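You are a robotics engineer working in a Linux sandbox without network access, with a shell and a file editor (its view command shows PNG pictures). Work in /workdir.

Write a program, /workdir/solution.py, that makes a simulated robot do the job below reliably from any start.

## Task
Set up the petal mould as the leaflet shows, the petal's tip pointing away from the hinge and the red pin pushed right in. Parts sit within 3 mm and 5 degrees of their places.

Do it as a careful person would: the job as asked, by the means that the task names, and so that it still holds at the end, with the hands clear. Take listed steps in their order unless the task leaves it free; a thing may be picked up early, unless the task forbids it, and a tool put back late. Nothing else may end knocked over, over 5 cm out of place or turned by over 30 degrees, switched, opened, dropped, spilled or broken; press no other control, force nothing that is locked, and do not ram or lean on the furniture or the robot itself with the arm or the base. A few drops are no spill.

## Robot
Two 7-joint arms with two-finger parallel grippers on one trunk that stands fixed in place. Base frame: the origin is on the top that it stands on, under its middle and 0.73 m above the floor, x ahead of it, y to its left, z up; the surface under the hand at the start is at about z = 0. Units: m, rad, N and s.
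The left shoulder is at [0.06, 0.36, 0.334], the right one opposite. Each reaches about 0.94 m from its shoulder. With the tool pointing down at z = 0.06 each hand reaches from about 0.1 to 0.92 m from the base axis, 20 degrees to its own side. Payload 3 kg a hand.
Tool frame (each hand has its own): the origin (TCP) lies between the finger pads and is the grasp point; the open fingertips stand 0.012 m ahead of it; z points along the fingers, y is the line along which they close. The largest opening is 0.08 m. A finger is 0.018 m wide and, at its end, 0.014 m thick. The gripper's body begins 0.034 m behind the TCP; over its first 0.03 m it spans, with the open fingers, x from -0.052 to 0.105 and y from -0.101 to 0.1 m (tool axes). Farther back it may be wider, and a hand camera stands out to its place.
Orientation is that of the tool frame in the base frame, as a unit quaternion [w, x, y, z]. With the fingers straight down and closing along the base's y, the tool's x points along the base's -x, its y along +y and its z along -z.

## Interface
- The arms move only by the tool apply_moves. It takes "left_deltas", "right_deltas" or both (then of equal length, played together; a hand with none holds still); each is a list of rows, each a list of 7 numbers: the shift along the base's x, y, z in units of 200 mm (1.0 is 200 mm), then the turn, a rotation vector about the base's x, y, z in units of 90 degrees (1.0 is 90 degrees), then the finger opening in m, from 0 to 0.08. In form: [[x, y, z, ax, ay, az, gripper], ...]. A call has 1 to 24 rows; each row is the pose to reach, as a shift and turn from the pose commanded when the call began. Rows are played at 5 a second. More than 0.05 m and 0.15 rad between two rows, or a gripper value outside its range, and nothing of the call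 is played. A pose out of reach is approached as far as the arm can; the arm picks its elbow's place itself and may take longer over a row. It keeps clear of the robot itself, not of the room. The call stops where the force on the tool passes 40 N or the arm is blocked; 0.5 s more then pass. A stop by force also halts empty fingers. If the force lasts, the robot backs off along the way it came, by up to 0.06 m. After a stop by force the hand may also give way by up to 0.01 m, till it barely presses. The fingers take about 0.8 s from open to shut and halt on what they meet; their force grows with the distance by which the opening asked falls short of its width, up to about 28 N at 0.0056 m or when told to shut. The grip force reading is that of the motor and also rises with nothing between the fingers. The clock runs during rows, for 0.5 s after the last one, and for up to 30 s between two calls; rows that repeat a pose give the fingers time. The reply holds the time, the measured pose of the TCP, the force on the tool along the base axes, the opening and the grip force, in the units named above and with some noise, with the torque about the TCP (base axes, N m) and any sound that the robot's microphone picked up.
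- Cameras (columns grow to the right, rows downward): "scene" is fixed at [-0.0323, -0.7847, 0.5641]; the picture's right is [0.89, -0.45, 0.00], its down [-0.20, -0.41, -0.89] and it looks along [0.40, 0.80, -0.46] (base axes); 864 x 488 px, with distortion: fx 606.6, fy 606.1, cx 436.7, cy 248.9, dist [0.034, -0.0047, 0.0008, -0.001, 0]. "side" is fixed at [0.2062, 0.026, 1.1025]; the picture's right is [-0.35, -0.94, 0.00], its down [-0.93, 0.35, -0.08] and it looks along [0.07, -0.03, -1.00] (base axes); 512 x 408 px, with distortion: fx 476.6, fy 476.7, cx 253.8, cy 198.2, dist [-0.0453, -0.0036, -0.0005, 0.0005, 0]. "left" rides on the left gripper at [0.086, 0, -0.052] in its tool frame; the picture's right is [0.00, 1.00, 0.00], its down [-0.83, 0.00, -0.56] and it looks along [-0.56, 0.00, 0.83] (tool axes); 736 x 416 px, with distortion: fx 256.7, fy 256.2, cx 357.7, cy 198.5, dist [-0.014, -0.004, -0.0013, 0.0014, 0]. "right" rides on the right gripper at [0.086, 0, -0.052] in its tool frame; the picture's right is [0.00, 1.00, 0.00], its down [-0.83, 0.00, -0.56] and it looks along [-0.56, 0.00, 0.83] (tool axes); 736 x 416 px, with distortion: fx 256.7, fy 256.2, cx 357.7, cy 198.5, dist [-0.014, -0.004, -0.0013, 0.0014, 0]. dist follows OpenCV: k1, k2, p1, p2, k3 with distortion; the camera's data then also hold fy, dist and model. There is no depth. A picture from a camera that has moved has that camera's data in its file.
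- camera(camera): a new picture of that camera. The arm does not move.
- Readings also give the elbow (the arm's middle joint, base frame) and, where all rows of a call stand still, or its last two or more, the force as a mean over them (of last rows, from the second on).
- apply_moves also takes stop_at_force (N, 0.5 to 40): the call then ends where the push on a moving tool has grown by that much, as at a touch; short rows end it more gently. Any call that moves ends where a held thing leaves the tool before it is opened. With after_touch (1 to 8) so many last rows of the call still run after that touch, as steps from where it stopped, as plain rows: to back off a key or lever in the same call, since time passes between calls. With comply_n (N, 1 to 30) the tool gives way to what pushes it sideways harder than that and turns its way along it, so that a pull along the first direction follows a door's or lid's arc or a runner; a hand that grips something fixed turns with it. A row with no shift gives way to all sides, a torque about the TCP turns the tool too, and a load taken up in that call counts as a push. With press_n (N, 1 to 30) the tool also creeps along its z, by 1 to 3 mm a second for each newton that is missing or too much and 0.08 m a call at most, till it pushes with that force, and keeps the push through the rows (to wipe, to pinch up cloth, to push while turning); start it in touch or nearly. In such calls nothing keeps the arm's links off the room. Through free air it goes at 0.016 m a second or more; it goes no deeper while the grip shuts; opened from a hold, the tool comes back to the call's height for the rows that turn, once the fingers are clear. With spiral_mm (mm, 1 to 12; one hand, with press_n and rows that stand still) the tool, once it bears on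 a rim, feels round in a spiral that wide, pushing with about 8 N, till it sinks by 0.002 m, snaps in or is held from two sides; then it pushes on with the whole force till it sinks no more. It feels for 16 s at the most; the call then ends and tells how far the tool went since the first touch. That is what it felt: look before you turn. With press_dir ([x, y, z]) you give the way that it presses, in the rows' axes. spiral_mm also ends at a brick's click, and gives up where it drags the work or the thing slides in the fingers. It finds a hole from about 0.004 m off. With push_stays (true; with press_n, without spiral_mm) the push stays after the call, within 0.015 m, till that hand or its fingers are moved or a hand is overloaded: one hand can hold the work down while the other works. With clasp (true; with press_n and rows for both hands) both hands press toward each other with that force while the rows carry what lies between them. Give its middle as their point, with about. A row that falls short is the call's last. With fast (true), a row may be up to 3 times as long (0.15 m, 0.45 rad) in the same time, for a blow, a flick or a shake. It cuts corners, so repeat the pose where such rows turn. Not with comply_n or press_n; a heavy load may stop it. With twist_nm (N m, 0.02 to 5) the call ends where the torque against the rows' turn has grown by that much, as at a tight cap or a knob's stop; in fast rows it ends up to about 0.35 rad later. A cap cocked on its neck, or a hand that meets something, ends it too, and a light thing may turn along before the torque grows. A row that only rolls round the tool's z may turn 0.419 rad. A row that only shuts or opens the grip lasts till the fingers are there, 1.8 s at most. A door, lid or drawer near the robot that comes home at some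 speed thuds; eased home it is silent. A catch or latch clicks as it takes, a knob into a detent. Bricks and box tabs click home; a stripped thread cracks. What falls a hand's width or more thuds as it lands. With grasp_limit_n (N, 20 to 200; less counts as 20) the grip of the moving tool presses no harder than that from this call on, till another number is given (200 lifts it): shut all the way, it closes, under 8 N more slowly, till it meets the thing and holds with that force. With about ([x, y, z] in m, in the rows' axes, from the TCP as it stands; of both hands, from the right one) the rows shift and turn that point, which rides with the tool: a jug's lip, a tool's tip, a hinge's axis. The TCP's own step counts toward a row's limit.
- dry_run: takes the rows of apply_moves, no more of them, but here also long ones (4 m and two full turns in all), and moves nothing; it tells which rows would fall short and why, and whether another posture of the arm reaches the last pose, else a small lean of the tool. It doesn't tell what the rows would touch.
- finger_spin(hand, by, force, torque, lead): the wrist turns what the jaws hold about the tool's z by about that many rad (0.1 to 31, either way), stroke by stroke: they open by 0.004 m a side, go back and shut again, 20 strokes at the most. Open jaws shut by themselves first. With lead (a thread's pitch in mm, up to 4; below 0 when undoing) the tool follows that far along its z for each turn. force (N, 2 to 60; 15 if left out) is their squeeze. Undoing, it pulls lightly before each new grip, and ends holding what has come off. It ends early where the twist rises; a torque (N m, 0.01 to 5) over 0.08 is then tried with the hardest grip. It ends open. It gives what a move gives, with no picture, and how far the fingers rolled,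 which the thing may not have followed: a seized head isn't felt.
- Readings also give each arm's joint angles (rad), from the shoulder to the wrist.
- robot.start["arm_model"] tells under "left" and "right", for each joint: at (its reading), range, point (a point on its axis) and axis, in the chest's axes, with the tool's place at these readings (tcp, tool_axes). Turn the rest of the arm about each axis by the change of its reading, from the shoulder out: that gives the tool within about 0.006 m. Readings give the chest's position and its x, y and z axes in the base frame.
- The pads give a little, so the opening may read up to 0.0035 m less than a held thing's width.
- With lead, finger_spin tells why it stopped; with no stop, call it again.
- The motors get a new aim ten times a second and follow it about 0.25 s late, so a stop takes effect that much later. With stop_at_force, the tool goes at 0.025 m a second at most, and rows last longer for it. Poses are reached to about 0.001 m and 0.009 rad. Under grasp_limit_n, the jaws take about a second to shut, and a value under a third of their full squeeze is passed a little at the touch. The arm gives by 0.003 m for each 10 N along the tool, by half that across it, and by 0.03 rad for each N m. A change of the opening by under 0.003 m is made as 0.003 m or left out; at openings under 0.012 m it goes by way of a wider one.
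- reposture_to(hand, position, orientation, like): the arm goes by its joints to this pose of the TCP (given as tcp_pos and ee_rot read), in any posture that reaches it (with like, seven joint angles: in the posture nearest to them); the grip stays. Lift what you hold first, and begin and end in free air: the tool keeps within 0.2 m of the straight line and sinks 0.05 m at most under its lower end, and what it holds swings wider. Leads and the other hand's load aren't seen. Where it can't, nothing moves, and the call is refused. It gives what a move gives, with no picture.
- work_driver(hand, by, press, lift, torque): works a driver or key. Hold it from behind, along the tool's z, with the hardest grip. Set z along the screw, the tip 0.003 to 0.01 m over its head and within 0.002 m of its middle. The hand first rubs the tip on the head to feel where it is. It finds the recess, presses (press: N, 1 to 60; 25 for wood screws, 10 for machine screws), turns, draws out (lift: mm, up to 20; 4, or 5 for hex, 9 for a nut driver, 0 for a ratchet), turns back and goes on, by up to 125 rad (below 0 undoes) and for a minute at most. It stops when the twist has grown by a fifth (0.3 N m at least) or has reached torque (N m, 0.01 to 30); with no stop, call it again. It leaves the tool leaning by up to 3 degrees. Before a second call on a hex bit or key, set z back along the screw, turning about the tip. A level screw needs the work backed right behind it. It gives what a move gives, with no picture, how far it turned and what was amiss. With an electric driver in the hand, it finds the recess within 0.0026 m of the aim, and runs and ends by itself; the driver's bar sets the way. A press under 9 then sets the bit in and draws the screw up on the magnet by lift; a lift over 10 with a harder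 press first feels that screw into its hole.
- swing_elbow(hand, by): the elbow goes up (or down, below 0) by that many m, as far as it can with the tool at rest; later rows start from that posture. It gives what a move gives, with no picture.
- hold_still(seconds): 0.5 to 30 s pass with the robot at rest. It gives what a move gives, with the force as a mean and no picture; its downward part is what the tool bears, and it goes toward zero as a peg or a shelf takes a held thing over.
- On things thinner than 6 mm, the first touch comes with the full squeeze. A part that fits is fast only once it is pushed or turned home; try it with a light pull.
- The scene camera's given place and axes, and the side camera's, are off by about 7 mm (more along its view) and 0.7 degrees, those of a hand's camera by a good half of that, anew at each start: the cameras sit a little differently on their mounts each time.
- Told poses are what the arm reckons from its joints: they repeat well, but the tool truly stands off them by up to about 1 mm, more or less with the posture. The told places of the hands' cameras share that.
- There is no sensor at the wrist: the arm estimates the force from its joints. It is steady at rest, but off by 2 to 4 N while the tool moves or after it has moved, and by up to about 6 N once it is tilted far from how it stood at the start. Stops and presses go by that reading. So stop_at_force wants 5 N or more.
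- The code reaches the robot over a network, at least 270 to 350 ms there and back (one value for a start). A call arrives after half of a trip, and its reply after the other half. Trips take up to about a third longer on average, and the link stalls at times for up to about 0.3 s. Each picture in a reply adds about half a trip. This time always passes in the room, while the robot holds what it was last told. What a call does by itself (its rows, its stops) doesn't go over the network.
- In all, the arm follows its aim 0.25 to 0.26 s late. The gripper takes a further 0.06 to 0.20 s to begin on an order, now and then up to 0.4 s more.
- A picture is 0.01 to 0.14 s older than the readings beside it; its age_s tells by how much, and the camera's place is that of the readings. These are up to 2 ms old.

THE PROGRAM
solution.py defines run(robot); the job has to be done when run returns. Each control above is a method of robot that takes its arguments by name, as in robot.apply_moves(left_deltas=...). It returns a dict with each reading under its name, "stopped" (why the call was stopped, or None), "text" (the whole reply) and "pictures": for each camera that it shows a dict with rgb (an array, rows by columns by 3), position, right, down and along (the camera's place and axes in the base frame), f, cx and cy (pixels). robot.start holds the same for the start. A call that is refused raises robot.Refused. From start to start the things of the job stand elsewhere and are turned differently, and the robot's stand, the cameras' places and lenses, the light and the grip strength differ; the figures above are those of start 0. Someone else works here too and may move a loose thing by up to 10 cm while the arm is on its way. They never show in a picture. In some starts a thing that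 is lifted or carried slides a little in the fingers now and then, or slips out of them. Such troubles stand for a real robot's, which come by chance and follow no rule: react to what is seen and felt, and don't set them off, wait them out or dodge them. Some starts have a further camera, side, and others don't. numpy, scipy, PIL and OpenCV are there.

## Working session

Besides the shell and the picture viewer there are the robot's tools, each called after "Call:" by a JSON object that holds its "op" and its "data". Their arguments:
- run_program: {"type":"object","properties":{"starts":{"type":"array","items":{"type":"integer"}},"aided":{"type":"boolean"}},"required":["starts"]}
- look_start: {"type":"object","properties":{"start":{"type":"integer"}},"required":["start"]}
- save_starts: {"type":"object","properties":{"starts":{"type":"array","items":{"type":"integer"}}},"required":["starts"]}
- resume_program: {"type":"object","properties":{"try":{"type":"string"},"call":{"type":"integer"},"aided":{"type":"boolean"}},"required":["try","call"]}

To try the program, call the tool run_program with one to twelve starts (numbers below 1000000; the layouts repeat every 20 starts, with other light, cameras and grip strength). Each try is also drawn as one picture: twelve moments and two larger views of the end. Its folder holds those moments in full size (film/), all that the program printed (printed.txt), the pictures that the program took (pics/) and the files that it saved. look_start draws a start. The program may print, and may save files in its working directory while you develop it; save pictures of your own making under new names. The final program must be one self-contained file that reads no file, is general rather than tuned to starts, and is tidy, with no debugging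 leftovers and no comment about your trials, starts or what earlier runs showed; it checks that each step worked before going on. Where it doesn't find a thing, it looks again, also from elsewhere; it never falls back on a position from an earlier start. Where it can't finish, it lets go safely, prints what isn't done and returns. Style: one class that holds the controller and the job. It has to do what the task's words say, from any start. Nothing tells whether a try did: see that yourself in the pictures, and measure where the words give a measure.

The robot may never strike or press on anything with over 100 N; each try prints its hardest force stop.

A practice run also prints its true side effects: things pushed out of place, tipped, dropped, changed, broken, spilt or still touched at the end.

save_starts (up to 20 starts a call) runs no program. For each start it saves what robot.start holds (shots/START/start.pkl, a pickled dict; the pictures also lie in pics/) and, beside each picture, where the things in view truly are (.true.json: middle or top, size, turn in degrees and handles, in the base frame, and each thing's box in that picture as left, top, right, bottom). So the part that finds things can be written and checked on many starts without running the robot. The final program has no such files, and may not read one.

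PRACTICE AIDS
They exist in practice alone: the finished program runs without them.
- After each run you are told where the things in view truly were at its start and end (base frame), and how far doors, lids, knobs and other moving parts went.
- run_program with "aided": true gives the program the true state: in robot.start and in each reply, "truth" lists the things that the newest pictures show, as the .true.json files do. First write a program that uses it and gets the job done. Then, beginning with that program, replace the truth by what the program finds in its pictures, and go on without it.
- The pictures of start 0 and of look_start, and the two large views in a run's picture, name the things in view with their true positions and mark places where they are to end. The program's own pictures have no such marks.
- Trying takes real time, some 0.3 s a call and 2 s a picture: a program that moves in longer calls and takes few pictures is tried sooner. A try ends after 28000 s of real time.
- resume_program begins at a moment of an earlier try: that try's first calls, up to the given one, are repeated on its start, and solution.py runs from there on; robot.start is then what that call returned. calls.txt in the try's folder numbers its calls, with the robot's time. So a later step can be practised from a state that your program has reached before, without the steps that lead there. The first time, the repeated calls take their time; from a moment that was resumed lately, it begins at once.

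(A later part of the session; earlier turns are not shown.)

```bash
cd /workdir && sed -n 1,540p src/c_job.py
```

```text
# ---------------------------------------------------------------- the parts' seats and grips

SIDES = {"left": 1, "right": -1}
OTHER = {"left": "right", "right": "left"}
OPEN = 0.08
NEARBY = 0.08       # a loose part nearer than this to another may be in its way
AT_STATION = (0.3, -0.55, -0.3, 2.6, -0.15, 1.2, 0.1)      # joint angles that keep the elbow tucked in
WRIST = np.array([0, 0, -0.207])                            # in the tool's frame
WALLS = block((730, 750, -700, 620, 0, 400), (-200, 750, 600, 620, 0, 400))      # y from the work's middle


def grips(width, tips, headings, shifts, leans=(0,), aside=0, cost=0.0):
    """Tool poses in a part's frame, each with its width and cost. The first of the tips and shifts is the best.

    tips: heights of the fingers' lowest corner. shifts: along the part, towards the camera's side.
    """
    found = []
    for tip, heading, shift, lean in product(tips, headings, shifts, leans):
        height = tip + 12 * np.cos(lean * DEG) + 9.5 * abs(np.sin(lean * DEG))
        grip = yawed(heading * DEG) @ tool_pose(np.array([shift, aside, height]) * MM, 0, lean * DEG)
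        awkward = 0.02 * abs(tip - tips[0]) + 0.01 * abs(shift - shifts[0]) + 0.02 * abs(lean)
        found.append(SimpleNamespace(pose=grip, width=width * MM, rough=False, cost=cost + awkward))
    return found


def seat(place, way_out, holds, spare_holds=(), presses=(), spins=(0,), yaw=0.0):
    """A part's place on the base, the move that frees it of its guides, and how it can be held.

    spare_holds: grips that only serve to move it aside. presses: the fingertips on its top, to drag it by.
    spins: turns about the vertical that leave it as it is.
    """
    return SimpleNamespace(pose=yawed(yaw, np.array(place) * MM), way_out=np.array(way_out) * MM, grips=holds,
                           all_grips=[*holds, *spare_holds], presses=presses,
                           spins=[yawed(spin * DEG) for spin in spins])


def presses_on(top, across=(0,), roll=0, axis=0):
    """The fingertips set on the face of a part that is on top after a roll about its X axis, raised by `axis`."""
    found = grips(30, (top,), (90, 270), across, (0, 20, -20))
    for press in found:
        press.pose = pose((0, 0, axis * MM), (-roll * DEG, 0, 0)) @ press.pose
    return found


ROUND, ENDS, ALONG = range(0, 360, 15), (0, 180), (0, 14, -14, 26, -26)
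SEATS = {
    "grid": seat((5, 0, 20), (0, 0, 30), grips(56, (-2.5, 0.8), ENDS, ALONG, (0, 10)),
                 grips(56, (0.8,), ENDS, (40, -40), cost=0.5), presses_on(8), ENDS),
    "sieve": seat((5, 0, 28), (0, 0, 22), grips(56, (0.8,), ENDS, ALONG + (-30,)),
                  grips(56, (0.8,), ENDS, (40, -40), cost=0.5), presses_on(6), ENDS),
    "deckle": seat((5, 0, 34), (0, 0, 16), grips(56, (4,), ENDS, ALONG, (0, 10)),
                   grips(56, (4,), ENDS, (0, 20, -20, 45, -45), (0, -10), cost=0.5)
                   + grips(6.5, (4,), ENDS, (0,), aside=24.8, cost=1)
                   + grips(6.5, (4,), ENDS, (0,), aside=-24.8, cost=1)
                   + grips(14.4, (4,), (90,), (0,), aside=62.8, cost=1.3)
                   + grips(14.4, (4,), (270,), (0,), aside=-62.8, cost=1.3), presses_on(20, (24, -24))),
    "plunger": seat((5, 0, 34), (0, 0, 26), grips(18, (29,), ROUND, (0,), (0, 10))),
    "lever": seat((-7.6, 0, 82), (0, 0, 32), grips(16, (3,), ENDS, (38, 50, 26), (0, 10)),
                  grips(16, (3,), ENDS, (0, -25, 55, -55, 75, -75), cost=0.3),
                  presses_on(20) + presses_on(8, roll=90, axis=10) + presses_on(8, roll=-90, axis=10)),
    "pin": seat((-99.7, -4.5, 92), (0, -50, 0), grips(18, (-8,), (0,), (-25.5,)),
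                grips(18, (-8,), (180,), (24,), cost=0.5), yaw=np.pi / 2),
    "weight": seat((85.4, 0, 101.3), (0, 0, 30), grips(44, (4,), ROUND, (0,)), spins=ROUND),
}
SUPPORTS = block((-51, -39, -17, 17, -10, 0), (39, 51, -17, 17, -10, 0))
STANDS = {"grid": SUPPORTS, "sieve": SUPPORTS, "pin": block((-12, 25, -9, 9, -18, 3))}
LEVER_HOLE, LEVER_PEG = np.array([-92, 0, 10]) * MM, np.array([93, 0, 42]) * MM


def grounded(shape, attitude):
    """A part's pose, from its upright place on the board, in which it touches the board in an attitude."""
    return raised(attitude, shape.sparse[:, 2].min() - lowest(shape.sparse, attitude))


def resting(shape, grip, width):
    """The most upright pose, from its place on the board, in which a gripped part can be set down."""
    upward, fingers = -grip[:3, 2], hand_model(round(width, 2)).sparse
    turn = unit(np.cross(upward, (0, 0, 1))) * np.arccos(np.clip(upward[2], -1, 1))
    for share in np.linspace(0, 1, 15):
        slant = grounded(shape, pose(turn=share * turn))
        if tilt_of(slant @ grip) > 122 * DEG and lowest(fingers, slant @ grip) > shape.sparse[:, 2].min() - 3 * MM:
            break
    return slant


def pinched(points, normals, x, tips):
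    """Where fingers at an x, with their tips at a z, would close on the points: (middle, width, bite), or None."""
    zone = (np.abs(points[:, 0] - x) < 8 * MM) & (points[:, 2] < tips)
    points, normals, contacts = points[zone], normals[zone], []
    for side in (1, -1):
        touching = side * points[:, 1] > (side * points[:, 1]).max() - 0.6 * MM
        facing = ((side * normals[..., 1] > 0.8) & (np.abs(normals[..., 0]) < 0.25)).any(1)
        on_pad = points[touching & facing & (points[:, 2] > tips - 0.021)]
        if not len(on_pad):
            return None
        contacts.append(np.r_[on_pad[:, :2].mean(0), on_pad[:, 2].min()])
    along, width, deeper = contacts[0] - contacts[1]
    bite = tips - max(contacts[0][2], contacts[1][2])
    if 5 * MM < width < 0.07 and np.hypot(along, deeper) < 3 * MM + 0.2 * width and bite > 2.5 * MM:
        return (contacts[0][1] + contacts[1][1]) / 2, width, bite
    return None


def tumbled(shape, frame):
    """True if a part that is let go in this pose may not come to rest upright."""
    return tilt_of(frame) > 0.7 * np.arctan2(shape.points[:, 1].max(), shape.points[:, 2].mean())


def rough_grips(shape, lying):
    """Grips worked out from its shape for a part that lies awkwardly. They only serve to move it aside."""
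    level_axes = [np.arctan2(axis[1], axis[0]) for axis in lying[:3, :3].T if abs(axis[2]) < 0.7]
    found = []
    for turn, lean in product(range(0, 360, 30), (0, 20, -20, 40, -40)):
        frame = inverse(lying) @ tool_pose(carried(lying, shape.points.mean(0)), level_axes[0] + turn * DEG, lean * DEG)
        points = carried(inverse(frame), shape.points)
        normals = np.stack([shape.face1, shape.face2], axis=1) @ frame[:3, :3]
        for x in np.arange(points[:, 0].min() + 3 * MM, points[:, 0].max(), 7 * MM):
            top = points[np.abs(points[:, 0] - x) < 8 * MM, 2].min()
            for tips in top + np.array((4, 6, 9, 13, 17, 21, 26, 32)) * MM:
                if pinch := pinched(points, normals, x, tips):
                    y, width, bite = pinch
                    grip = frame @ pose((x, y, tips - 12 * MM))
                    cost = 10 * abs(x) + 0.012 * abs(lean) + 0.15 * max(0, 8 - bite / MM)
                    found.append(SimpleNamespace(pose=grip, width=width, rough=True, cost=cost))
    return found


def righting(shape, lying, hands):
    """The ways to take a part by which it can be set down upright."""
    holds = rough_grips(shape, lying)
    return any_hand([grip for grip in holds if not tumbled(shape, resting(shape, grip.pose, grip.width))], hands)


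def backing(grip):
    """The tool's move, in its own axes, that takes the open fingers off a part."""
    return pose((0, 0, -0.04)) if grip.rough else inverse(grip.pose) @ raised(grip.pose, 0.04)


def any_hand(holds, hands):
    """The ways to take a part by one of the grips with one of the hands."""
    ways = [SimpleNamespace(hand=hand, grip=grip, merit=-grip.cost, spot=None, drag=None)
            for hand, grip in product(hands, holds)]
    return sorted(ways, key=lambda way: -way.merit)


# ---------------------------------------------------------------- the arms' reach

def wrist(hand, tool):
    """The camera's heading counted through the wrist's range, and the turn left to the range's nearer end."""
    middle = np.arctan2(tool[1, 3] - 0.36 * SIDES[hand], tool[0, 3] - 0.06) + (180 - 45 * SIDES[hand]) * DEG
    off = wrapped(yaw_of(tool) - middle)
    return middle + off, 164 * DEG - abs(off)


def ease(hand, tool):
    """How comfortably an arm takes a pose: below 0 if it can't, 1 at the most.

    A wrist that is bent backwards, or far to one side, would make the elbow swing out.
    """
    *reach, height = carried(tool, WRIST) - (0.06, 0.36 * SIDES[hand], 0.334)
    radius, outward_lean = np.linalg.norm(reach), -tool[:2, 2] @ unit(reach)
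    bend, side_lean = radius + 3 * height + 1.3 * outward_lean, abs(tool[:2, 2] @ unit((reach[1], -reach[0])))
    return min(1.0, (wrist(hand, tool)[1] - 6 * DEG) / (25 * DEG), (radius - 0.29) / 0.02, (0.76 - radius) / 0.2,
               (bend + 0.3) / 0.15, (0.45 - side_lean) / 0.15)


def tween(hand, a, b, shares):
    """Poses between two tool poses, turning the way that the wrist allows."""
    headings = np.array([wrist(hand, end)[0] for end in (a, b)])
    tilts = np.array([turn_of(end @ inverse(tool_pose((0, 0, 0), heading))) for heading, end in zip(headings, (a, b))])
    places = np.array([a[:3, 3], b[:3, 3]])
    return [pose(mix @ places, mix @ tilts) @ tool_pose((0, 0, 0), mix @ headings) for mix in np.c_[1 - shares, shares]]


def steps_between(hand, a, b, stride, turn):
    angle = max(abs(wrist(hand, b)[0] - wrist(hand, a)[0]), apart(a, b)[1])
    return max(1, int(np.ceil(max(apart(a, b)[0] / stride, angle / turn))))


def at_least(frame, height):
    return raised(frame, max(0.0, height - frame[2, 3]))


def show(frame):  #dev
    return str(np.round(np.r_[frame[:3, 3] / MM, turn_of(frame) / DEG], 1).tolist())  #dev


def grade(r):  #dev
    return f"rank {r.rank:.2f} e {r.edges:.2f} c {r.colour:.2f} s {r.share:.2f}"  #dev


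class PetalMould:
    """Drives both arms through the leaflet's steps."""

    def __init__(self, robot):
        self.robot, self.reply = robot, robot.start
        self.aimed = {hand: self.tool(hand) for hand in SIDES}
        self.opening = dict.fromkeys(SIDES, OPEN)
        self.mount = dict.fromkeys(SIDES, np.eye(4))
        self.blue = dict.fromkeys(SIDES)    # the board's colour as each hand's camera shows it
        self.middle = 0.03          # y of the work's middle
        self.board = None           # the board's least and greatest x and y
        self.where = {}             # poses of the things that lie about
        self.seated = {}            # poses on the base of the parts that are in place
        self.stands = {}            # what the raised parts rest on
        self.held = None            # the part in the fingers: name, hand, pose in the tool, where it lay
        self.tried = []             # the parts that have been gone for, each with the way to hold it
        self.studies = 0            # how often a part without a way to take it has been looked at
        self.logfile = open("log.txt", "w", buffering=1)  #dev
        self.count = 0  #dev
        self.shots = []  #dev

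    def log(self, *words):  #dev
        print(f"[{self.count} {self.reply['clock']:.0f}s]", *words, file=self.logfile)  #dev

    def shot(self, view, *items):  #dev
        import pickle  #dev
        self.shots.append((view.number, view.camera, view.opening, items, view.tool))  #dev
        pickle.dump(self.shots, open("shots.pkl", "wb"))  #dev

    def save_state(self):  #dev
        import pickle  #dev
        pickle.dump({k: getattr(self, k) for k in "aimed opening mount blue middle board where seated stands count".split()}, open(f"state{self.count}.pkl", "wb"))  #dev
        self.log("state saved")  #dev

    # ------------------------------------------------------------ moving

    def tool(self, hand):
        frame = pose(self.reply[hand + "_tcp_pos"])
        frame[:3, :3] = Rotation.from_quat(np.roll(self.reply[hand + "_ee_rot"], -1)).as_matrix()
        return frame

    def width(self, hand):
        return self.reply[hand + "_gripper_width"]

    def play(self, hand, poses, **options):
        """Plays tool poses as one call. True if nothing stopped it."""
        start = self.aimed[hand]
        rows = [np.r_[(goal[:3, 3] - start[:3, 3]) / 0.2, turn_of(goal @ inverse(start)) / (np.pi / 2),
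                      self.opening[hand]].tolist() for goal in poses]
        dropped = DROPS and self.held and not options and self.drop_now(hand, rows)  #dev
        self.reply = self.robot.apply_moves(**{hand + "_deltas": rows}, **options)
        if dropped:  #dev
            self.reply["stopped"] = "dropped on purpose, left the tool"  #dev
        self.count += 1  #dev
        self.log("  move", hand, len(rows), show(self.tool(hand)), "err", show(pose(self.tool(hand)[:3, 3] - poses[-1][:3, 3], turn_of(self.tool(hand) @ inverse(poses[-1])))), "F", self.reply[hand + "_force"], "w", self.reply[hand + "_gripper_width"], "q", np.round(self.reply[hand + "_joint angles"], 2).tolist(), "elbow", np.round(np.array(self.reply[hand + "_elbow"]) * 1000).astype(int).tolist(), ";", self.reply["stopped"] or "")  #dev
        for line in self.reply["text"].split("\n"):  #dev
            if not line.startswith(("clock", "left_", "right_", "chest", "stopped", "left joints", "right joints", "hardest press", "stops so far", "head pan")):  #dev
                self.log("   TEXT", line[:300])  #dev
        arrived = not self.reply["stopped"] and near(self.tool(hand), poses[-1], 3 * MM, 2 * DEG)
        self.aimed[hand] = poses[-1] if arrived else self.tool(hand)
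        return not self.reply["stopped"]

    def elbow_room(self, hand):
        return box_distance(WALLS, np.array([self.reply[hand + "_elbow"]]) * (1, 1, 0) - (0, self.middle, 0))

    def glide(self, hand, goal, **options):
        """A straight move that starts and ends gently. True if it got there.

        While the elbow drifts towards a wall, the move goes in short pieces and the elbow is swung back.
        """
        pieces = np.inf
        while pieces > 1:
            if self.elbow_room(hand) < 0.17:
                self.reply = self.robot.swing_elbow(hand=hand, by=0.1)
                self.count += 1  #dev
                self.log("NOTE swung", hand, self.reply[hand + "_elbow"])  #dev
            drifting = self.elbow_room(hand) < 0.16 + 0.12 * abs(self.reply[hand + "_joint angles"][2])
            steps = steps_between(hand, self.aimed[hand], goal, 0.032, 0.12)
            pieces = steps if drifting else -(-steps // 21)
            rise = np.arange(1, -(-steps // pieces) + 3)
            shares = np.cumsum(np.minimum(np.minimum(rise, rise[::-1]), 3))
            poses = tween(hand, self.aimed[hand], goal, np.r_[shares / shares[-1], 1] / pieces)
            if not self.play(hand, poses, **options) or not near(self.tool(hand), poses[-1], 5 * MM, 3 * DEG):
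                return False
        return True

    def touch(self, hand, goal):
        """Creeps towards a pose. True if the hand met something on the way."""
        return not self.play(hand, tween(hand, self.aimed[hand], goal, np.arange(1, 13) / 12), stop_at_force=5)

    def set_fingers(self, hand, opening):
        self.opening[hand] = round(min(opening, OPEN), 3)
        self.play(hand, [self.aimed[hand]])

    def reposture(self, hand, tool, like):
        """Goes to a pose by the joints, from a safe height. That undoes the elbow's drift. True if it got there."""
        if self.aimed[hand][2, 3] < 0.2 and not self.glide(hand, at_least(self.aimed[hand], 0.21)):
            return False
        try:
            self.reply = self.robot.reposture_to(
                hand=hand, position=tool[:3, 3].tolist(), like=list(like),
                orientation=np.roll(Rotation.from_matrix(tool[:3, :3]).as_quat(), 1).tolist())
        except self.robot.Refused as refusal:  #dev
            self.log("reposture refused", refusal)  #dev
        #final except self.robot.Refused:
            return False
        self.aimed[hand] = self.tool(hand)
        self.count += 1  #dev
        self.log("  reposture", hand, show(inverse(tool) @ self.tool(hand)), "q", np.round(self.reply[hand + "_joint angles"], 2).tolist(), ";", self.reply["stopped"] or "")  #dev
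        for line in self.reply["text"].split("\n"):  #dev
            if "leant" in line or "heard" in line:  #dev
                self.log("   TEXT", line[:300])  #dev
        return near(self.tool(hand), tool, 5 * MM, 2 * DEG)

    def things(self, *without):
        """(shape, pose) of all that is known to lie about or to sit on the base."""
        poses = {**self.where, **{name: self.where["base"] @ on for name, on in self.seated.items()}}
        return [(SHAPES[name], frame) for name, frame in poses.items() if name not in without]

    def obstacles(self, *without):
        """The things, their stands and the walls; a part that is left out takes the stand under it along."""
        stands = [stand for name, stand in self.stands.items()
                  if not (name in without and name in self.where and near(stand[1], self.where[name], 0.01, np.inf))]
        return self.things(*without) + stands + [(WALLS, pose((0, self.middle, 0)))]

    def headroom(self, points, frame):
        """Least height of posed points over the board, or over the table beside it."""
        points, (low, high) = carried(frame, points), self.board
        on_board = ((points[:, :2] > low - 8 * MM) & (points[:, :2] < high + 8 * MM)).all(1)
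        return (points[:, 2] - BOARD * on_board).min()

    def is_free(self, hand, stops, margin):
        """True if the arm can go through the stops, and the hand and its load keep a margin from all things."""
        obstacles = self.obstacles() + [(hand_model(OPEN), self.tool(OTHER[hand]))]
        riders = [(hand_model(round(self.width(hand), 2)), np.eye(4))]
        if self.held:
            riders.append((SHAPES[self.held.name], self.held.pose))
        least_ease = min(0.0, ease(hand, self.aimed[hand])) - 0.4
        for a, b in zip(stops, stops[1:]):
            for tool in tween(hand, a, b, np.linspace(0, 1, steps_between(hand, a, b, 0.015, 0.12) + 1)):
                if ease(hand, tool) < least_ease or any(
                        clearance(shape, tool @ on, obstacles, margin) < margin for shape, on in riders):
                    return False
        return True

    def travel(self, hand, goal):
        """Up, across and down to a pose, by the lowest way that is free. True if it got there."""
        q, other = self.reply[hand + "_joint angles"], OTHER[hand]
        if abs(q[2]) > 1.2 and tilt_of(self.aimed[hand]) > 155 * DEG and apart(self.aimed[hand], goal)[0] > 0.15:
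            self.log("NOTE elbow", hand, q)  #dev
            self.glide(hand, at_least(self.aimed[hand], 0.24))
            self.reposture(hand, self.aimed[hand], (q[0] + q[2], q[1] * np.cos(q[2]), 0, q[3], 0, q[5], q[6]))
        if clearance(hand_model(OPEN), raised(goal, 0.09), [(hand_model(OPEN), self.tool(other))]) < 0.025:
            self.glide(other, at_least(self.aimed[other], 0.27))
            self.glide(other, pose((0, 0.14 * SIDES[other], 0)) @ self.station(other))
        start, margin = self.aimed[hand], 0.012 if self.held else 0.02
        if not self.is_free(hand, [goal, raised(goal, 0.09)], 0.002):
            self.log("no way down", hand, show(goal))  #dev
            return False
        for height in np.arange(min(start[2, 3], goal[2, 3]), 0.36, 0.015):
            a, b = at_least(start, height), at_least(goal, height)
            halfway = tween(hand, a, b, np.array([0.5]))[0]
            for stops in ([a, b], [a, pose((0.38 - halfway[0, 3], 0, 0)) @ halfway, b]):
                if self.is_free(hand, stops, margin):
                    return all(near(self.aimed[hand], stop, MM, DEG / 2) or self.glide(hand, stop)
                               for stop in stops + [goal])
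        self.log("no way", hand, show(goal))  #dev
        return False

    def drop_now(self, hand, rows):  #dev
        if not hasattr(self, "rng"):  #dev
            self.rng, self.dropped = np.random.default_rng(int(abs(self.mount["left"][0, 3]) * 1e7)), {}  #dev
        held = self.held  #dev
        if not hasattr(held, "left"):  #dev
            held.left = np.inf if self.dropped.get(held.name) or self.rng.random() > DROPS else 0.02 + self.rng.exponential(0.12)  #dev
        last = np.zeros(3)  #dev
        for i, row in enumerate(rows):  #dev
            held.left -= 0.2 * np.linalg.norm(np.array(row[:3]) - last)  #dev
            last = np.array(row[:3])  #dev
            if held.left < 0:  #dev
                held.left, self.dropped[held.name], self.opening[hand] = np.inf, 1, round(min(OPEN, held.width + 0.012), 3)  #dev
                rows[:] = rows[:min(i + 2, 21)]  #dev
                rows += [list(rows[-1]) for _ in range(3)]  #dev
                for later in rows[min(i, len(rows) - 4):]:  #dev
                    later[6] = self.opening[hand]  #dev
                self.log("NOTE dropping", held.name)  #dev
                return True  #dev
        return False  #dev

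    def station(self, hand):
        return tool_pose((0.38, self.middle + 0.31 * SIDES[hand], 0.28), np.pi, 15 * DEG)

    def withdraw(self):
        """Takes both hands to their stations, the one nearer to the other's side first."""
        for hand in sorted(SIDES, key=lambda hand: (self.aimed[hand][1, 3] - self.middle) * SIDES[hand]):
            station = self.station(hand)
            if not near(self.aimed[hand], station, 5 * MM, 2 * DEG) and not self.reposture(hand, station, AT_STATION):
                self.travel(hand, station)
            if self.opening[hand] < OPEN:
                self.set_fingers(hand, OPEN)

    # ------------------------------------------------------------ seeing

    def look(self, hand):
        picture = self.robot.camera(camera=hand)["pictures"][hand]
        view = make_view(picture, self.tool(hand), self.width(hand), self.mount[hand], self.blue[hand])
        self.blue[hand] = view.board
        self.count += 1  #dev
        view.number, view.opening = self.count, self.width(hand)  #dev
        return view

    def spot(self, name, views, anywhere=False, together=False):
        """Looks for a thing, near its last place or anywhere, and notes where it lies. True if it shows.

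        together: all the views show it, which tells how high it lies.
        """
        groups = [views] if together else [[view] for view in views]
        riders = {part: (SHAPES[part], on) for part, on in self.seated.items() if name == "base"}
        others, last = self.things(name, *riders), self.where.get(name)
        around = None if anywhere else last
        results = [result for group in groups for result in search(group, name, others, last, around, riders.values())]
        if name in SEATS and self.board is not None and all(result.rank < 0.58 for result in results):
            results += [result for group in groups for result in search_askew(group, name, others, around)]
        for r in best_first(results)[:1]:  #dev
            self.log("spot", name, r.view.number, show(r.pose), grade(r), "MOVED" if last is not None and not near(r.pose, last, 0.008, 3) else "")  #dev
            self.shot(r.view, (name, r.pose))  #dev
        if all(result.rank < FOUND for result in results):
            return False
        self.where[name] = best_first(results)[0].pose
        return True

    def confirm(self, name, views):
        """True if a thing plainly shows where it was last seen."""
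        for view in views:
            seen = fit([view], SHAPES[name], self.where[name], SEATED * 2, self.things(name), spans=(3, 2, 1.5))
            if seen.rank > 0.62 and near(seen.pose, self.where[name], 3 * MM, 3 * DEG):
                return True
        return False

    def survey(self):
        """Takes both hands to their stations and finds all that still lies about.

        A part that doesn't show is forgotten, unless another has come to lie on it.
        """
        self.withdraw()
        views = [self.look(hand) for hand in SIDES]
        missing = [name for name in LOOKS if name not in self.seated and not (
            name in self.where and (self.confirm(name, views) or self.spot(name, views))
            or self.spot(name, views, anywhere=True))]
        for name in missing:
            if name in SEATS and name in self.where and all(gap >= 3 * MM for gap in self.gaps(name).values()):
                del self.where[name]
        return views

    def gaps(self, name):
        """The gaps between a part and each of the other loose parts."""
        others = [other for other in SEATS if other in self.where and other != name]
        return {other: self.gap(name, self.where[name], other) for other in others}

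    def find(self, name):
        """Looks for a missing thing from further places. True if it is known where it lies."""
        viewpoints = ((0.33, 0.05, 0.22, 90), (0.42, 0.12, 0.22, 180), (0.40, 0.45, 0.28, 90), (0.38, 0.25, 0.2, 135))
        for (x, y, z, heading), (hand, side) in product(viewpoints, SIDES.items()):
            if name in self.where:
                break
            self.log("NOTE looking for", name)  #dev
            if self.travel(hand, tool_pose((x, self.middle + y * side, z), heading * side * DEG, 15 * DEG)):
                self.spot(name, [self.look(hand)], anywhere=True)
            self.withdraw()
        return name in self.where

    def calibrate_hand(self, hand):
        """Finds how a hand's camera sits on its mount, from three views of the base."""
        for _ in range(3):
            views = [self.look(hand)]
            x, y = self.where["base"][:2, 3]
            for goal in (tool_pose((x + 0.015, y, 0.17), np.pi, 10 * DEG),
                         tool_pose((x, y, 0.17), np.pi - SIDES[hand] * np.pi / 2)):
                self.travel(hand, goal)
                views.append(self.look(hand))
            mount, base, quality = calibrate(views, flattened(self.where["base"], (0,)))
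            self.log("calibrated", hand, show(mount), show(base), round(quality, 2))  #dev
            if quality > 0.68:
                self.mount[hand], self.where["base"] = mount, base
                return
            self.survey()
        raise RuntimeError(f"the {hand} camera could not be calibrated")

    def prepare(self):
        for hand in SIDES:
            self.glide(hand, at_least(pose((0.38 - self.aimed[hand][0, 3], 0, 0)) @ self.aimed[hand], 0.28))
        self.survey()
        if not self.find("base"):
            raise RuntimeError("the mould's base was not found")
        self.middle = self.where["base"][1, 3]
        for hand in SIDES:
            self.withdraw()
            self.calibrate_hand(hand)
        self.board = board_extent(self.survey())
        self.log("board", self.board)  #dev
        for name in LOOKS:
            self.find(name)
        self.stands = {name: (stand, self.where[name]) for name, stand in STANDS.items() if name in self.where}

    def see_base(self, view, slack=3.0):
        """Measures the base anew, which may be `slack` mm off. True if enough of it shows where it was."""
        shape, others = SHAPES["base"], self.things("base")
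        if self.held:
            others.append((SHAPES[self.held.name], view.tool @ self.held.pose))
        start, loose = flattened(self.where["base"], (0,)), slack_of((slack, slack, 0.3), (0.03, 0.03, slack / 3))
        result = fit([view], shape, start, loose, others)
        if result.edges < 0.76 and slack > 0.5:
            rivals = [fit([view], shape, pose(nudge) @ start, loose, others, (4, 3, 2, 1.5)) for nudge in NUDGES]
            result = max([result] + rivals, key=lambda rival: rival.edges + 0.04 * (rival is result))
        self.log("base", view.number, show(result.pose), grade(result))  #dev
        self.shot(view, ("base", result.pose))  #dev
        good = result.edges > 0.55 and result.share > 0.1
        if good:
            self.where["base"] = result.pose
        return good

    def see_lever(self, view):
        """Measures the hinged lever, which has a little play from side to side."""
        base, others = self.where["base"], self.things("lever") + [(SHAPES["weight"], view.tool @ self.held.pose)]
        result = fit([view], SHAPES["lever"], base @ self.seated["lever"], slack_of((1, 0.5, 0.5), (0.1, 0.2, 1.5)),
                     others, pivot=pose(LEVER_HOLE))
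        self.log("lever", view.number, show(inverse(self.goal("lever")) @ result.pose), grade(result))  #dev
        self.shot(view, ("lever", result.pose))  #dev
        if result.rank > FOUND:
            self.seated["lever"] = inverse(base) @ result.pose

    def see_held(self, view):
        """Measures how the part sits in the fingers. True if it shows there."""
        held = self.held
        result = fit_gripped(view, SHAPES[held.name], held.pose, self.things())
        seen = inverse(view.tool) @ result.pose
        self.log("held", view.number, "slid", show(seen @ inverse(held.pose)), grade(result))  #dev
        self.shot(view, (held.name, result.pose))  #dev
        if result.edges > 0.45:
            held.pose = seen
        return result.edges > 0.45

    # ------------------------------------------------------------ choosing a grip

    def merit(self, hand, tool, opening, *without, margin=0.003):
        """How good a place for a gripping hand this is: below 0 if it is none, 2 at the most."""
        to_walls = box_distance(WALLS, carried(tool, WRIST[None]) - (0, self.middle, 0)) - 0.15 * np.sin(tilt_of(tool))
```

```bash
cd /workdir && sed -n 541,1076p src/c_job.py
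```

```text
        on_own_side = (tool[1, 3] - self.middle) * SIDES[hand]
        comfort = min(ease(hand, tool), (on_own_side + 0.2) / 0.1, (to_walls - 0.07) / 0.03)
        if comfort < 0:
            return comfort
        shape = hand_model(round(min(opening, OPEN), 3))
        room = (clearance(shape, tool, self.obstacles(*without), margin + 0.009) - margin) / 0.009
        return room if room < 0 else room + comfort

    def goal(self, name):
        return self.where["base"] @ SEATS[name].pose

    def way_out(self, name):
        """The move, in the base's axes, that frees a part of its guides. The weight's peg goes with the lever."""
        if name != "weight":
            return SEATS[name].way_out
        astray = carried(self.seated["lever"], LEVER_PEG) - carried(SEATS["lever"].pose, LEVER_PEG)
        return SEATS[name].way_out + astray * (1, 1, 0)

    def off_seat(self, name, frame):
        """How far a pose is from the part's seat: along the way out, across it, and in angle."""
        offset = carried(inverse(self.where["base"]), frame[:3, 3]) - SEATS[name].pose[:3, 3]
        direction = unit(SEATS[name].way_out)
        angle = min(apart(self.goal(name) @ spin, frame)[1] for spin in SEATS[name].spins)
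        return offset @ direction, np.linalg.norm(np.cross(offset, direction)), angle

    def in_guides(self, name, frame):
        along, across, _ = self.off_seat(name, frame)
        return -5 * MM < along < np.linalg.norm(SEATS[name].way_out) - 5 * MM and across < 0.01

    def ways_in(self, name):
        """The ways to hold a part as it is put in its seat."""
        goal = self.where["base"] @ pose(3 * MM * unit(SEATS[name].way_out)) @ SEATS[name].pose
        ways, known = [], {}
        for hand, grip in product(SIDES, SEATS[name].grips):
            options = []
            for spin in SEATS[name].spins:
                tool = goal @ spin @ grip.pose
                key = (hand, (np.round(tool, 5) + 0.0).tobytes())
                if key not in known:
                    known[key] = self.merit(hand, tool, grip.width + 0.010, name, *self.seated)
                options.append((known[key], (inverse(self.where["base"]) @ tool)[0, 0], spin))
            merit, _, spin = max(options, key=lambda option: option[:2])
            if merit >= 0:
                ways.append(SimpleNamespace(hand=hand, grip=grip, spin=spin, merit=merit - grip.cost))
        return sorted(ways, key=lambda way: -way.merit)

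    def off_the_board(self, tool, opening):
        """A tool pose, raised as far as it takes to keep the fingertips clear of the board."""
        return raised(tool, max(0.0, 0.8 * MM - self.headroom(hand_model(opening).sparse, tool)))

    def best_pick(self, name, lying, ways):
        """The best of the ways to hold a part that can also take it where it lies, or None."""
        under = self.seated if self.in_guides(name, lying) else ()
        best, top = None, -np.inf
        for way, (spare, cost) in product(ways, ((0.016, 0.0), (0.008, 0.5))):
            if way.merit + 2 - cost <= top:
                continue
            opening = round(min(way.grip.width + spare, OPEN), 3)
            tool, leeway = self.off_the_board(lying @ way.grip.pose, opening), (1.5 if way.grip.rough else 2.5) * MM
            if tilt_of(tool) < 130 * DEG or not near(tool, lying @ way.grip.pose, leeway, np.inf):
                continue
            if way.grip.rough:
                merit = self.merit(way.hand, tool, opening, margin=0.5 * MM)
            else:
                merit = self.merit(way.hand, tool, opening, name, *under)
            total = way.merit + merit - cost - self.staleness(name, way)
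            if merit >= 0 and total > top and self.merit(way.hand, tool @ backing(way.grip), opening) >= 0:
                best, top = SimpleNamespace(**{**vars(way), "opening": opening, "merit": total}), total
        return best

    def staleness(self, name, way):
        """The cost of a way to take a part that has been tried more than once."""
        tries = sum((part, old.hand) == (name, way.hand) and near(old.grip.pose, way.grip.pose, 0.02, 15 * DEG)
                    for part, old in self.tried)
        return 0.5 * max(0, tries - 1)

    def on_board(self, points):
        return ((points[..., :2] > self.board[0]) & (points[..., :2] < self.board[1])).all()

    def free_spots(self, name, around):
        """Poses on the board with room about them, the nearest to a pose first."""
        shape = SHAPES[name]
        xs, ys = (np.arange(low, high, 0.02) for low, high in self.board.T)
        places = spots(xs, ys, (BOARD - shape.sparse[:, 2].min(),))
        for place in sorted(places, key=lambda place: np.linalg.norm(place - around[:3, 3])):
            for yaw in np.arange(0, 360, 30) * DEG:
                frame = yawed(yaw, place)
                if (self.on_board(carried(frame, 0.8 * shape.sparse))
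                        and clearance(shape, frame, self.things(name)) > 0.025
                        and clearance(shape, frame, self.stands.values()) > 0.008):
                    yield frame

    def gap(self, name, frame, other):
        return clearance(SHAPES[name], frame, [(SHAPES[other], self.where[other])], NEARBY)

    def way_aside(self, name, hands, away_from=None):
        """A way to carry a part to a spot from which it can be put in its seat, or None."""
        lying, ways_in = self.where[name], self.ways_in(name)
        picks = [self.best_pick(name, lying, [way]) for way in any_hand(SEATS[name].all_grips, hands)]
        picks = sorted(filter(None, picks), key=lambda way: -way.merit)
        best, top = None, -np.inf
        for frame in self.free_spots(name, lying) if picks and ways_in else ():
            cost = 5 * apart(frame, lying)[0]
            if picks[0].merit + 2 + ways_in[0].merit + 2 - cost < top + 0.5:
                break
            if away_from:
                gap = self.gap(name, frame, away_from)
                if gap < min(NEARBY, self.gap(name, lying, away_from) + 0.025):
                    continue
                cost += 30 * (NEARBY - gap)
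            later = self.best_pick(name, frame, ways_in)
            way = later and self.best_pick(name, frame, picks)
            if way and way.merit + later.merit - cost - 0.1 * apart(frame, lying)[1] > top:
                best, top = way, way.merit + later.merit - cost - 0.1 * apart(frame, lying)[1]
                best.spot = frame
        return best

    def slides(self, name):
        """The level moves that take a part further into nothing, the shortest first."""
        shape, lying, things = SHAPES[name], self.where[name], self.obstacles(name)

        def gaps(move):
            return np.array([clearance(shape, pose(move) @ lying, [thing], 3 * MM) for thing in things])

        least = gaps((0, 0, 0)) - MM
        directions = [yawed(yaw_of(lying) + heading * DEG)[:3, 0] for heading in range(0, 360, 30)]
        for distance in np.arange(0.01, 0.125, 0.01):
            directions = [direction for direction in directions if (gaps(distance * direction) >= least).all()]
            yield from (distance * direction for direction in directions)

    def way_to_drag(self, name, hands):
        """A way to draw a part over the board, by its top, to where it can be gripped, or None."""
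        shape, lying = SHAPES[name], self.where[name]
        presses = [way for way in any_hand(SEATS[name].presses, hands) if tilt_of(lying @ way.grip.pose) > 155 * DEG]
        if not presses or lowest(shape.sparse, lying) > BOARD + 6 * MM:
            return None
        if tumbled(shape, lying):
            level, holds = lying, righting(shape, lying, SIDES)[:40]
        else:
            level, holds = flattened(lying, (0,)), self.ways_in(name) + any_hand(SEATS[name].all_grips, SIDES)
        best, top = None, -np.inf
        for move in self.slides(name):
            spot = pose(move) @ level
            if not self.on_board(spot[:3, 3]) or clearance(shape, spot, self.obstacles(name)) < 0.006:
                continue
            later = self.best_pick(name, spot, holds)
            for way in presses if later else ():
                worth = later.merit - 15 * np.linalg.norm(move) + way.merit - self.staleness(name, way)
                if worth + 2 <= top:
                    continue
                tool = raised(lying @ way.grip.pose, 0.004)
                stops = [pose(share * move) @ tool for share in (0, 0.5, 1)]
                merit = min(self.merit(way.hand, stop, way.grip.width, name) for stop in stops)
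                if merit >= 0 and worth + merit > top:
                    best, top = SimpleNamespace(**{**vars(way), "opening": way.grip.width, "drag": move}), worth + merit
        return best

    def way_to_move(self, name, hands, away_from=None):
        """A way to bring a part to where it is easier to take: by one of its grips, by dragging, or by a rough grip."""
        shape, lying = SHAPES[name], self.where[name]
        if tumbled(shape, lying):
            way = self.best_pick(name, lying, righting(shape, lying, hands)) or self.way_to_drag(name, hands)
        else:
            way = (self.way_aside(name, hands, away_from) or self.way_to_drag(name, hands)
                   or self.best_pick(name, lying, righting(shape, lying, hands)))
        return way or self.best_pick(name, lying, any_hand(rough_grips(shape, lying), hands))

    def hinderers(self, name):
        """The fewest loose parts without which a part could be moved, or else all that lie near it."""
        where, gaps = self.where, self.gaps(name)
        neighbours = sorted((other for other in gaps if gaps[other] < NEARBY), key=gaps.get)
        for group in (group for count in (1, 2) for group in combinations(neighbours, count)):
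            self.where = {other: frame for other, frame in where.items() if other not in group}
            way = self.way_to_move(name, SIDES)
            self.where = where
            if way:
                return group
        return neighbours

    # ------------------------------------------------------------ handling a part

    def holds(self):
        return abs(self.width(self.held.hand) - self.held.width + 1.5 * MM) < 3.5 * MM

    def study(self, name, hand, heading):
        """Looks at a part twice from close above it. True if it shows."""
        shape, lying = SHAPES[name], self.where[name]
        tool = tool_pose((*lying[:2, 3], carried(lying, shape.sparse)[:, 2].max()), heading, 10 * DEG)
        either_side = [tool @ pose((0, shift, 0)) for shift in (0.05, -0.05)]
        beside = max(either_side, key=lambda stop: ease(hand, stop) - stop[0, 3])
        views = [self.look(hand) for stop in (beside, tool) if self.travel(hand, self.over(hand, stop))]
        return bool(views) and self.spot(name, views, together=True)

    def approach(self, name, plan):
        """Goes over a part and studies it. The way to take it from there, or None.

        plan: gives the best way to take the part as it now lies, with one of the given hands.
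        """
        way = plan(SIDES)
        if way is None:
            above = self.where[name][:3, 3] + (0, 0, 0.12)
            sides = sorted(product(SIDES, np.arange(4) * np.pi / 2),
                           key=lambda side: -self.merit(side[0], tool_pose(above, side[1], 10 * DEG), OPEN))
            self.studies += 1
            self.log("NOTE study", name)  #dev
            self.study(name, *sides[self.studies % 3])
            return None
        for _ in range(3):
            hand, tool = way.hand, self.where[name] @ way.grip.pose
            self.tried.append((name, way))
            self.log("way", name, hand, show(way.grip.pose), way.opening, round(way.merit, 2), "ROUGH" * way.grip.rough)  #dev
            way = self.study(name, hand, yaw_of(tool)) and plan([hand])
            if not way:
                break
            if near(tool, self.where[name] @ way.grip.pose, 0.12, 70 * DEG):
                return way
        return None

    def over(self, hand, tool):
        """The lowest free pose that is well above a pose."""
        tool = raised(tool, 0.075)
        while tool[2, 3] < 0.25 and not self.is_free(hand, [tool, tool], 0.015):
            tool = raised(tool, 0.01)
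        return tool

    def drag(self, name, way):
        """Draws a part along under the fingertips."""
        hand, tool = way.hand, self.where[name] @ way.grip.pose
        self.log("NOTE drag", name, np.round(way.drag / MM))  #dev
        self.set_fingers(hand, way.opening)
        if not self.travel(hand, raised(tool, 0.03)):
            return
        touched = self.touch(hand, raised(tool, 0.007)) or self.touch(hand, raised(tool, -0.007))
        strokes = int(np.ceil(np.linalg.norm(way.drag) / 0.04)) if touched else 0
        for _ in range(strokes):
            shares = np.clip(np.linspace(-0.1, 1, 23), 0, 1) / strokes
            if not self.play(hand, [pose(share * way.drag) @ self.aimed[hand] for share in shares],
                             press_n=5, press_dir=[0, 0, -1]):
                break
            self.aimed[hand] = self.tool(hand)
        self.where[name] = pose((*(self.tool(hand) - tool)[:2, 3], 0)) @ self.where[name]
        self.glide(hand, raised(self.aimed[hand], 0.04))

    def pick(self, name, way):
        """Grips and lifts a part. True if it is in the fingers."""
        hand, grip = way.hand, way.grip
        self.set_fingers(hand, way.opening)
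        tool = self.off_the_board(self.where[name] @ grip.pose, way.opening)
        if not self.travel(hand, tool @ backing(grip)):
            return False
        self.glide(hand, tool, stop_at_force=8)
        view = self.look(hand)
        seen = fit([view], SHAPES[name], self.where[name], slack_of((2, 2, 1), (0.5, 0.5, 1)), self.things(name))
        self.log("check", view.number, show(inverse(self.where[name]) @ seen.pose), grade(seen))  #dev
        self.shot(view, (name, seen.pose))  #dev
        tool = self.off_the_board(seen.pose @ grip.pose, way.opening)
        if seen.edges > 0.5 and near(self.tool(hand), tool, 4 * MM, 4 * DEG):
            self.where[name] = seen.pose
            if not near(self.tool(hand), tool, 1.3 * MM, 1.5 * DEG):
                self.glide(hand, tool, stop_at_force=8)
            self.set_fingers(hand, 0.0)
            self.held = SimpleNamespace(name=name, hand=hand, grip=grip, width=self.width(hand) + 1.5 * MM,
                                        lay=seen.pose, pose=inverse(self.tool(hand)) @ seen.pose)
            gripped = abs(self.held.width - grip.width) < (0.3 * grip.width if grip.rough else 3.5 * MM)
            clear = self.drawn_out() if self.in_guides(name, seen.pose) else raised(self.aimed[hand], 0.02)
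            if gripped and self.glide(hand, clear) and self.holds():
                del self.where[name]
                return True
            self.held = None
            self.set_fingers(hand, way.opening)
        self.glide(hand, self.aimed[hand] @ backing(grip))
        return False

    def let_go(self):
        """Opens the fingers a little and takes them off the part."""
        held, self.held = self.held, None
        self.where[held.name] = self.tool(held.hand) @ held.pose
        self.set_fingers(held.hand, held.width + 0.010)
        self.glide(held.hand, self.aimed[held.hand] @ backing(held.grip))

    def put_down(self, frame):
        """Sets the held part down at a pose, or lets go if it has slipped. False if it is still in the fingers."""
        held, hand = self.held, self.held.hand
        room = self.merit(hand, frame @ inverse(held.pose), held.width + 0.008, held.name, margin=0)
        if self.holds() and room >= 0 and self.travel(hand, raised(frame, 0.025) @ inverse(held.pose)):
            self.see_held(self.look(hand))
            tool = self.off_the_board(raised(frame, -1.5 * MM) @ inverse(held.pose), round(held.width, 3))
            if self.glide(hand, raised(tool, 0.02), stop_at_force=6):
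                self.glide(hand, tool, stop_at_force=6)
        elif self.holds():
            return False
        self.let_go()
        return True

    def places_for(self, held):
        """Free poses on the board at which a held part can be set down, those handiest for its next grip first."""
        name, shape, now = held.name, SHAPES[held.name], self.tool(held.hand) @ held.pose
        slant, settled, ways = resting(shape, inverse(held.pose), held.width), np.eye(4), self.ways_in(name)
        if tumbled(shape, slant) and tumbled(shape, held.lay):
            slant = settled = grounded(shape, yawed(-yaw_of(held.lay)) @ pose(turn=turn_of(held.lay)))
            ways = righting(shape, held.lay, SIDES)[:40]

        def room(frame):
            return self.merit(held.hand, frame @ slant @ inverse(held.pose), held.width + 0.01, name)

        def next_grip(frame):
            return self.best_pick(name, frame @ settled, ways)

        def roomy():
            return (frame for frame in self.free_spots(name, now) if room(frame) >= 0)

        handy = sorted(islice(filter(next_grip, roomy()), 80),
                       key=lambda frame: 5 * apart(frame, now)[0] - room(frame) - next_grip(frame).merit)
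        return [frame @ slant for frame in handy or islice(roomy(), 20)]

    def put_aside(self):
        """Sets the held part down on a free spot, or else on what is right below it."""
        hand, places = self.held.hand, self.places_for(self.held)
        self.log("NOTE put aside", self.held.name, places and show(places[0]))  #dev
        if not any(self.put_down(place) for place in places[:20]):
            self.glide(hand, raised(self.aimed[hand], BOARD - self.aimed[hand][2, 3]), stop_at_force=6)
            self.let_go()

    def put_back(self):
        """Sets the held part down where it lay, if that was a steady place."""
        lay = self.held.lay
        if not self.holds():
            self.let_go()
        elif tilt_of(lay) > 8 * DEG or lay[2, 3] > BOARD + 0.02 or not self.put_down(lay):
            self.put_aside()

    def aim(self, spin, offset):
        """The tool's pose that puts the held part at an offset, in the base's axes, from its seat."""
        return self.where["base"] @ pose(offset) @ SEATS[self.held.name].pose @ spin @ inverse(self.held.pose)

    def drawn_out(self):
        """The tool's pose that draws the held part straight back out of its guides."""
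        name, hand = self.held.name, self.held.hand
        out, along = SEATS[name].way_out, self.off_seat(name, self.tool(hand) @ self.held.pose)[0]
        return pose(self.where["base"][:3, :3] @ (out - along * unit(out))) @ self.aimed[hand]

    def line_up(self, spin):
        """Measures the base from beside it, then brings the held part in front of its guides."""
        name, hand = self.held.name, self.held.hand
        beside = SEATS[name].way_out + ((0, -0.01, 0.03) if name == "pin" else (0, 0.075, 0.03))
        for _ in range(3):
            if not self.travel(hand, self.aim(spin, beside)):
                return False
            view = self.look(hand)
            if not self.see_held(view):
                return False
            if self.see_base(view):
                break
            self.spot("base", [self.look(either) for either in SIDES], anywhere=True)
        else:
            return False
        gap = 0.008 * unit(SEATS[name].way_out)
        if not self.travel(hand, self.aim(spin, self.way_out(name) + gap)):
            return False
        for _ in range(3):
            view = self.look(hand)
            if not self.see_held(view):
                return False
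            self.see_base(view, slack=0.4)
            if name == "weight":
                self.see_lever(view)
            out = self.way_out(name)
            self.log("off", show(inverse(self.aim(spin, out) @ self.held.pose) @ view.tool @ self.held.pose))  #dev
            steady = near(view.tool, self.aim(spin, out + gap), 2.5 * MM, 1.5 * DEG)
            if not self.glide(hand, self.aim(spin, out if steady else out + gap)):
                return False
            if steady:
                return True
        return False

    def insert(self, spin):
        """Puts the held part in its seat. True if it went all the way, or the pin through both cheeks."""
        name, hand = self.held.name, self.held.hand
        for _ in range(3):
            if not self.line_up(spin):
                return False
            overshoot = -(0.3 if name == "pin" else 1.2) * MM * unit(SEATS[name].way_out)
            self.glide(hand, self.aim(spin, overshoot), stop_at_force=8)
            if not self.holds():
                return False
            view = self.look(hand)
            if name != "pin":
                self.see_held(view)
            self.see_base(view, slack=1.0)
            short = self.off_seat(name, view.tool @ self.held.pose)[0]
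            self.log("short", np.round(np.array(self.off_seat(name, view.tool @ self.held.pose)) / (MM, MM, DEG), 1))  #dev
            if short < (10 if name == "pin" else 2) * MM:
                return True
            if not self.glide(hand, self.drawn_out()):
                return False
        return False

    def press_pin(self):
        """Pinches the pin home between its head and the far cheek, so that the loose base takes no push."""
        pinches = [tool_pose(np.array([-86.4, -10, 92]) * MM, heading * DEG) for heading in (-5, 175)]
        pinch, hand = max(product(pinches, SIDES), key=lambda way: min(ease(way[1], self.where["base"] @ way[0]), 0.3))
        self.withdraw()
        if not self.travel(hand, self.where["base"] @ raised(pinch, 0.06)) or not self.see_base(self.look(hand)):
            return hand
        self.glide(hand, self.where["base"] @ raised(pinch, 0.035))
        if self.glide(hand, self.where["base"] @ pinch, stop_at_force=8):
            self.see_base(self.look(hand))  #dev
            self.set_fingers(hand, 0.0)
            self.play(hand, [self.aimed[hand]] * 3)
            self.log("pinched", self.width(hand), self.reply[hand + "_grip_force"])  #dev
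            self.see_base(self.look(hand))  #dev
            self.set_fingers(hand, OPEN)
        self.glide(hand, raised(self.aimed[hand], 0.04))
        return hand

    def inspect(self, name, hand):
        """Looks at a part from above the mould. True if it sits in its seat."""
        heading = yaw_of(self.where["base"]) + (np.pi if hand == "left" else 0)
        height = max(0.135, self.goal(name)[2, 3] + 0.07)
        place = self.goal(name)[:3, 3] * (1, 1, 0) + (0, 0, height)
        if self.opening[hand] < OPEN:
            self.set_fingers(hand, OPEN)
        if not self.travel(hand, tool_pose(place, heading, 10 * DEG)):
            return False
        view = self.look(hand)
        if not self.see_base(view):
            return False
        shape, others = SHAPES[name], self.things(name)
        home = fit([view], shape, self.goal(name), SEATED, others, spans=(3, 2, 1.5))
        starts = [self.where[name] @ doubt for doubt in LOOKS[name].doubts]
        rivals = [fit([view], shape, start, slack_of((2, 2, 2), (1, 1, 2)), others) for start in starts]
        seen = max([home] + rivals, key=lambda result: result.rank + 0.03 * (result is home))
        along, across, angle = self.off_seat(name, seen.pose)
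        self.log("inspect", name, view.number, show(inverse(self.goal(name)) @ seen.pose), grade(seen), [round(r.rank, 2) for r in [home] + rivals])  #dev
        self.shot(view, (name, seen.pose))  #dev
        if seen.rank < FOUND:
            return False
        self.where[name] = seen.pose
        if name == "pin":
            sits = -3 * MM < along < 0.7 * MM and across < 4 * MM
        else:
            sits = -4 * MM < along < 2 * MM and across < 2.5 * MM and angle < (9 if name == "weight" else 3) * DEG
        if sits:
            self.seated[name] = inverse(self.where["base"]) @ self.where.pop(name)
        return sits

    def settle(self, name, hand):
        """Checks a part that is in its guides, and presses a proud pin home. True if it sits in its seat."""
        for _ in range(3):
            if not self.in_guides(name, self.where[name]) or self.inspect(name, hand):
                break
            along, across, _ = self.off_seat(name, self.where[name])
            if name != "pin" or along > 0.018 or across > 4 * MM:
                break
            hand = self.press_pin()
        return name in self.seated

    # ------------------------------------------------------------ the job

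    def move(self, name, plan):
        """Tries to bring a part to where it is easier to take. False if the plan has no way to."""
        if plan(SIDES) is None:
            return False
        way = self.approach(name, plan)
        if way and way.drag is not None:
            self.drag(name, way)
        elif way and self.pick(name, way):
            self.log("aside", name, way.spot is not None and show(way.spot))  #dev
            if way.spot is None or not self.put_down(way.spot):
                self.put_aside()
        return True

    def make_room(self, name):
        """Moves a part that can't be taken to its seat as it lies, or else what hinders that."""
        if not self.move(name, partial(self.way_to_move, name)):
            any(self.move(other, partial(self.way_to_move, other, away_from=name)) for other in self.hinderers(name))

    def bring(self, name, ways, first):
        """One attempt to take a part to its seat, or else to where it is easier to take."""
        def plan(hands):
            return self.best_pick(name, self.where[name], [way for way in ways if way.hand in hands])

        way = plan(SIDES)
        if first and way and way.merit < ways[0].merit + 0.7 and self.move(name, partial(self.way_aside, name)):
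            return
        way = self.approach(name, plan)
        if way is None:
            if plan(SIDES) is None:
                self.make_room(name)
        elif self.pick(name, way):
            if self.insert(way.spin):
                self.let_go()
                self.settle(name, way.hand)
            else:
                self.put_back()

    def fit_part(self, name):
        for attempt in range(16):
            self.save_state()  #dev
            if not self.find(name):
                raise RuntimeError(f"the {name} was not found")
            ways = self.ways_in(name)
            if not ways:
                raise RuntimeError(f"neither hand can reach the seat of the {name}")
            if not self.settle(name, ways[0].hand):
                self.bring(name, ways, first=attempt == 0)
            self.survey()
            if name in self.seated:
                return
        raise RuntimeError(f"the {name} could not be put in")

    def work(self):
        try:
            if RESUME:  #dev
                import pickle  #dev
                vars(self).update(pickle.load(open(RESUME, "rb")))  #dev
                self.survey()  #dev
            else:  #dev
                self.prepare()  #dev
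            #final self.prepare()
            for name in SEATS:
                if name not in self.seated:
                    self.fit_part(name)
        except (RuntimeError, self.robot.Refused) as trouble:
            print(f"Stopped: {trouble}. Not in place:", ", ".join(name for name in SEATS if name not in self.seated))
            if self.held:
                self.put_back()
            self.withdraw()


RESUME = None  #dev
DROPS = 0  #dev


def run(robot):
    PetalMould(robot).work()
```

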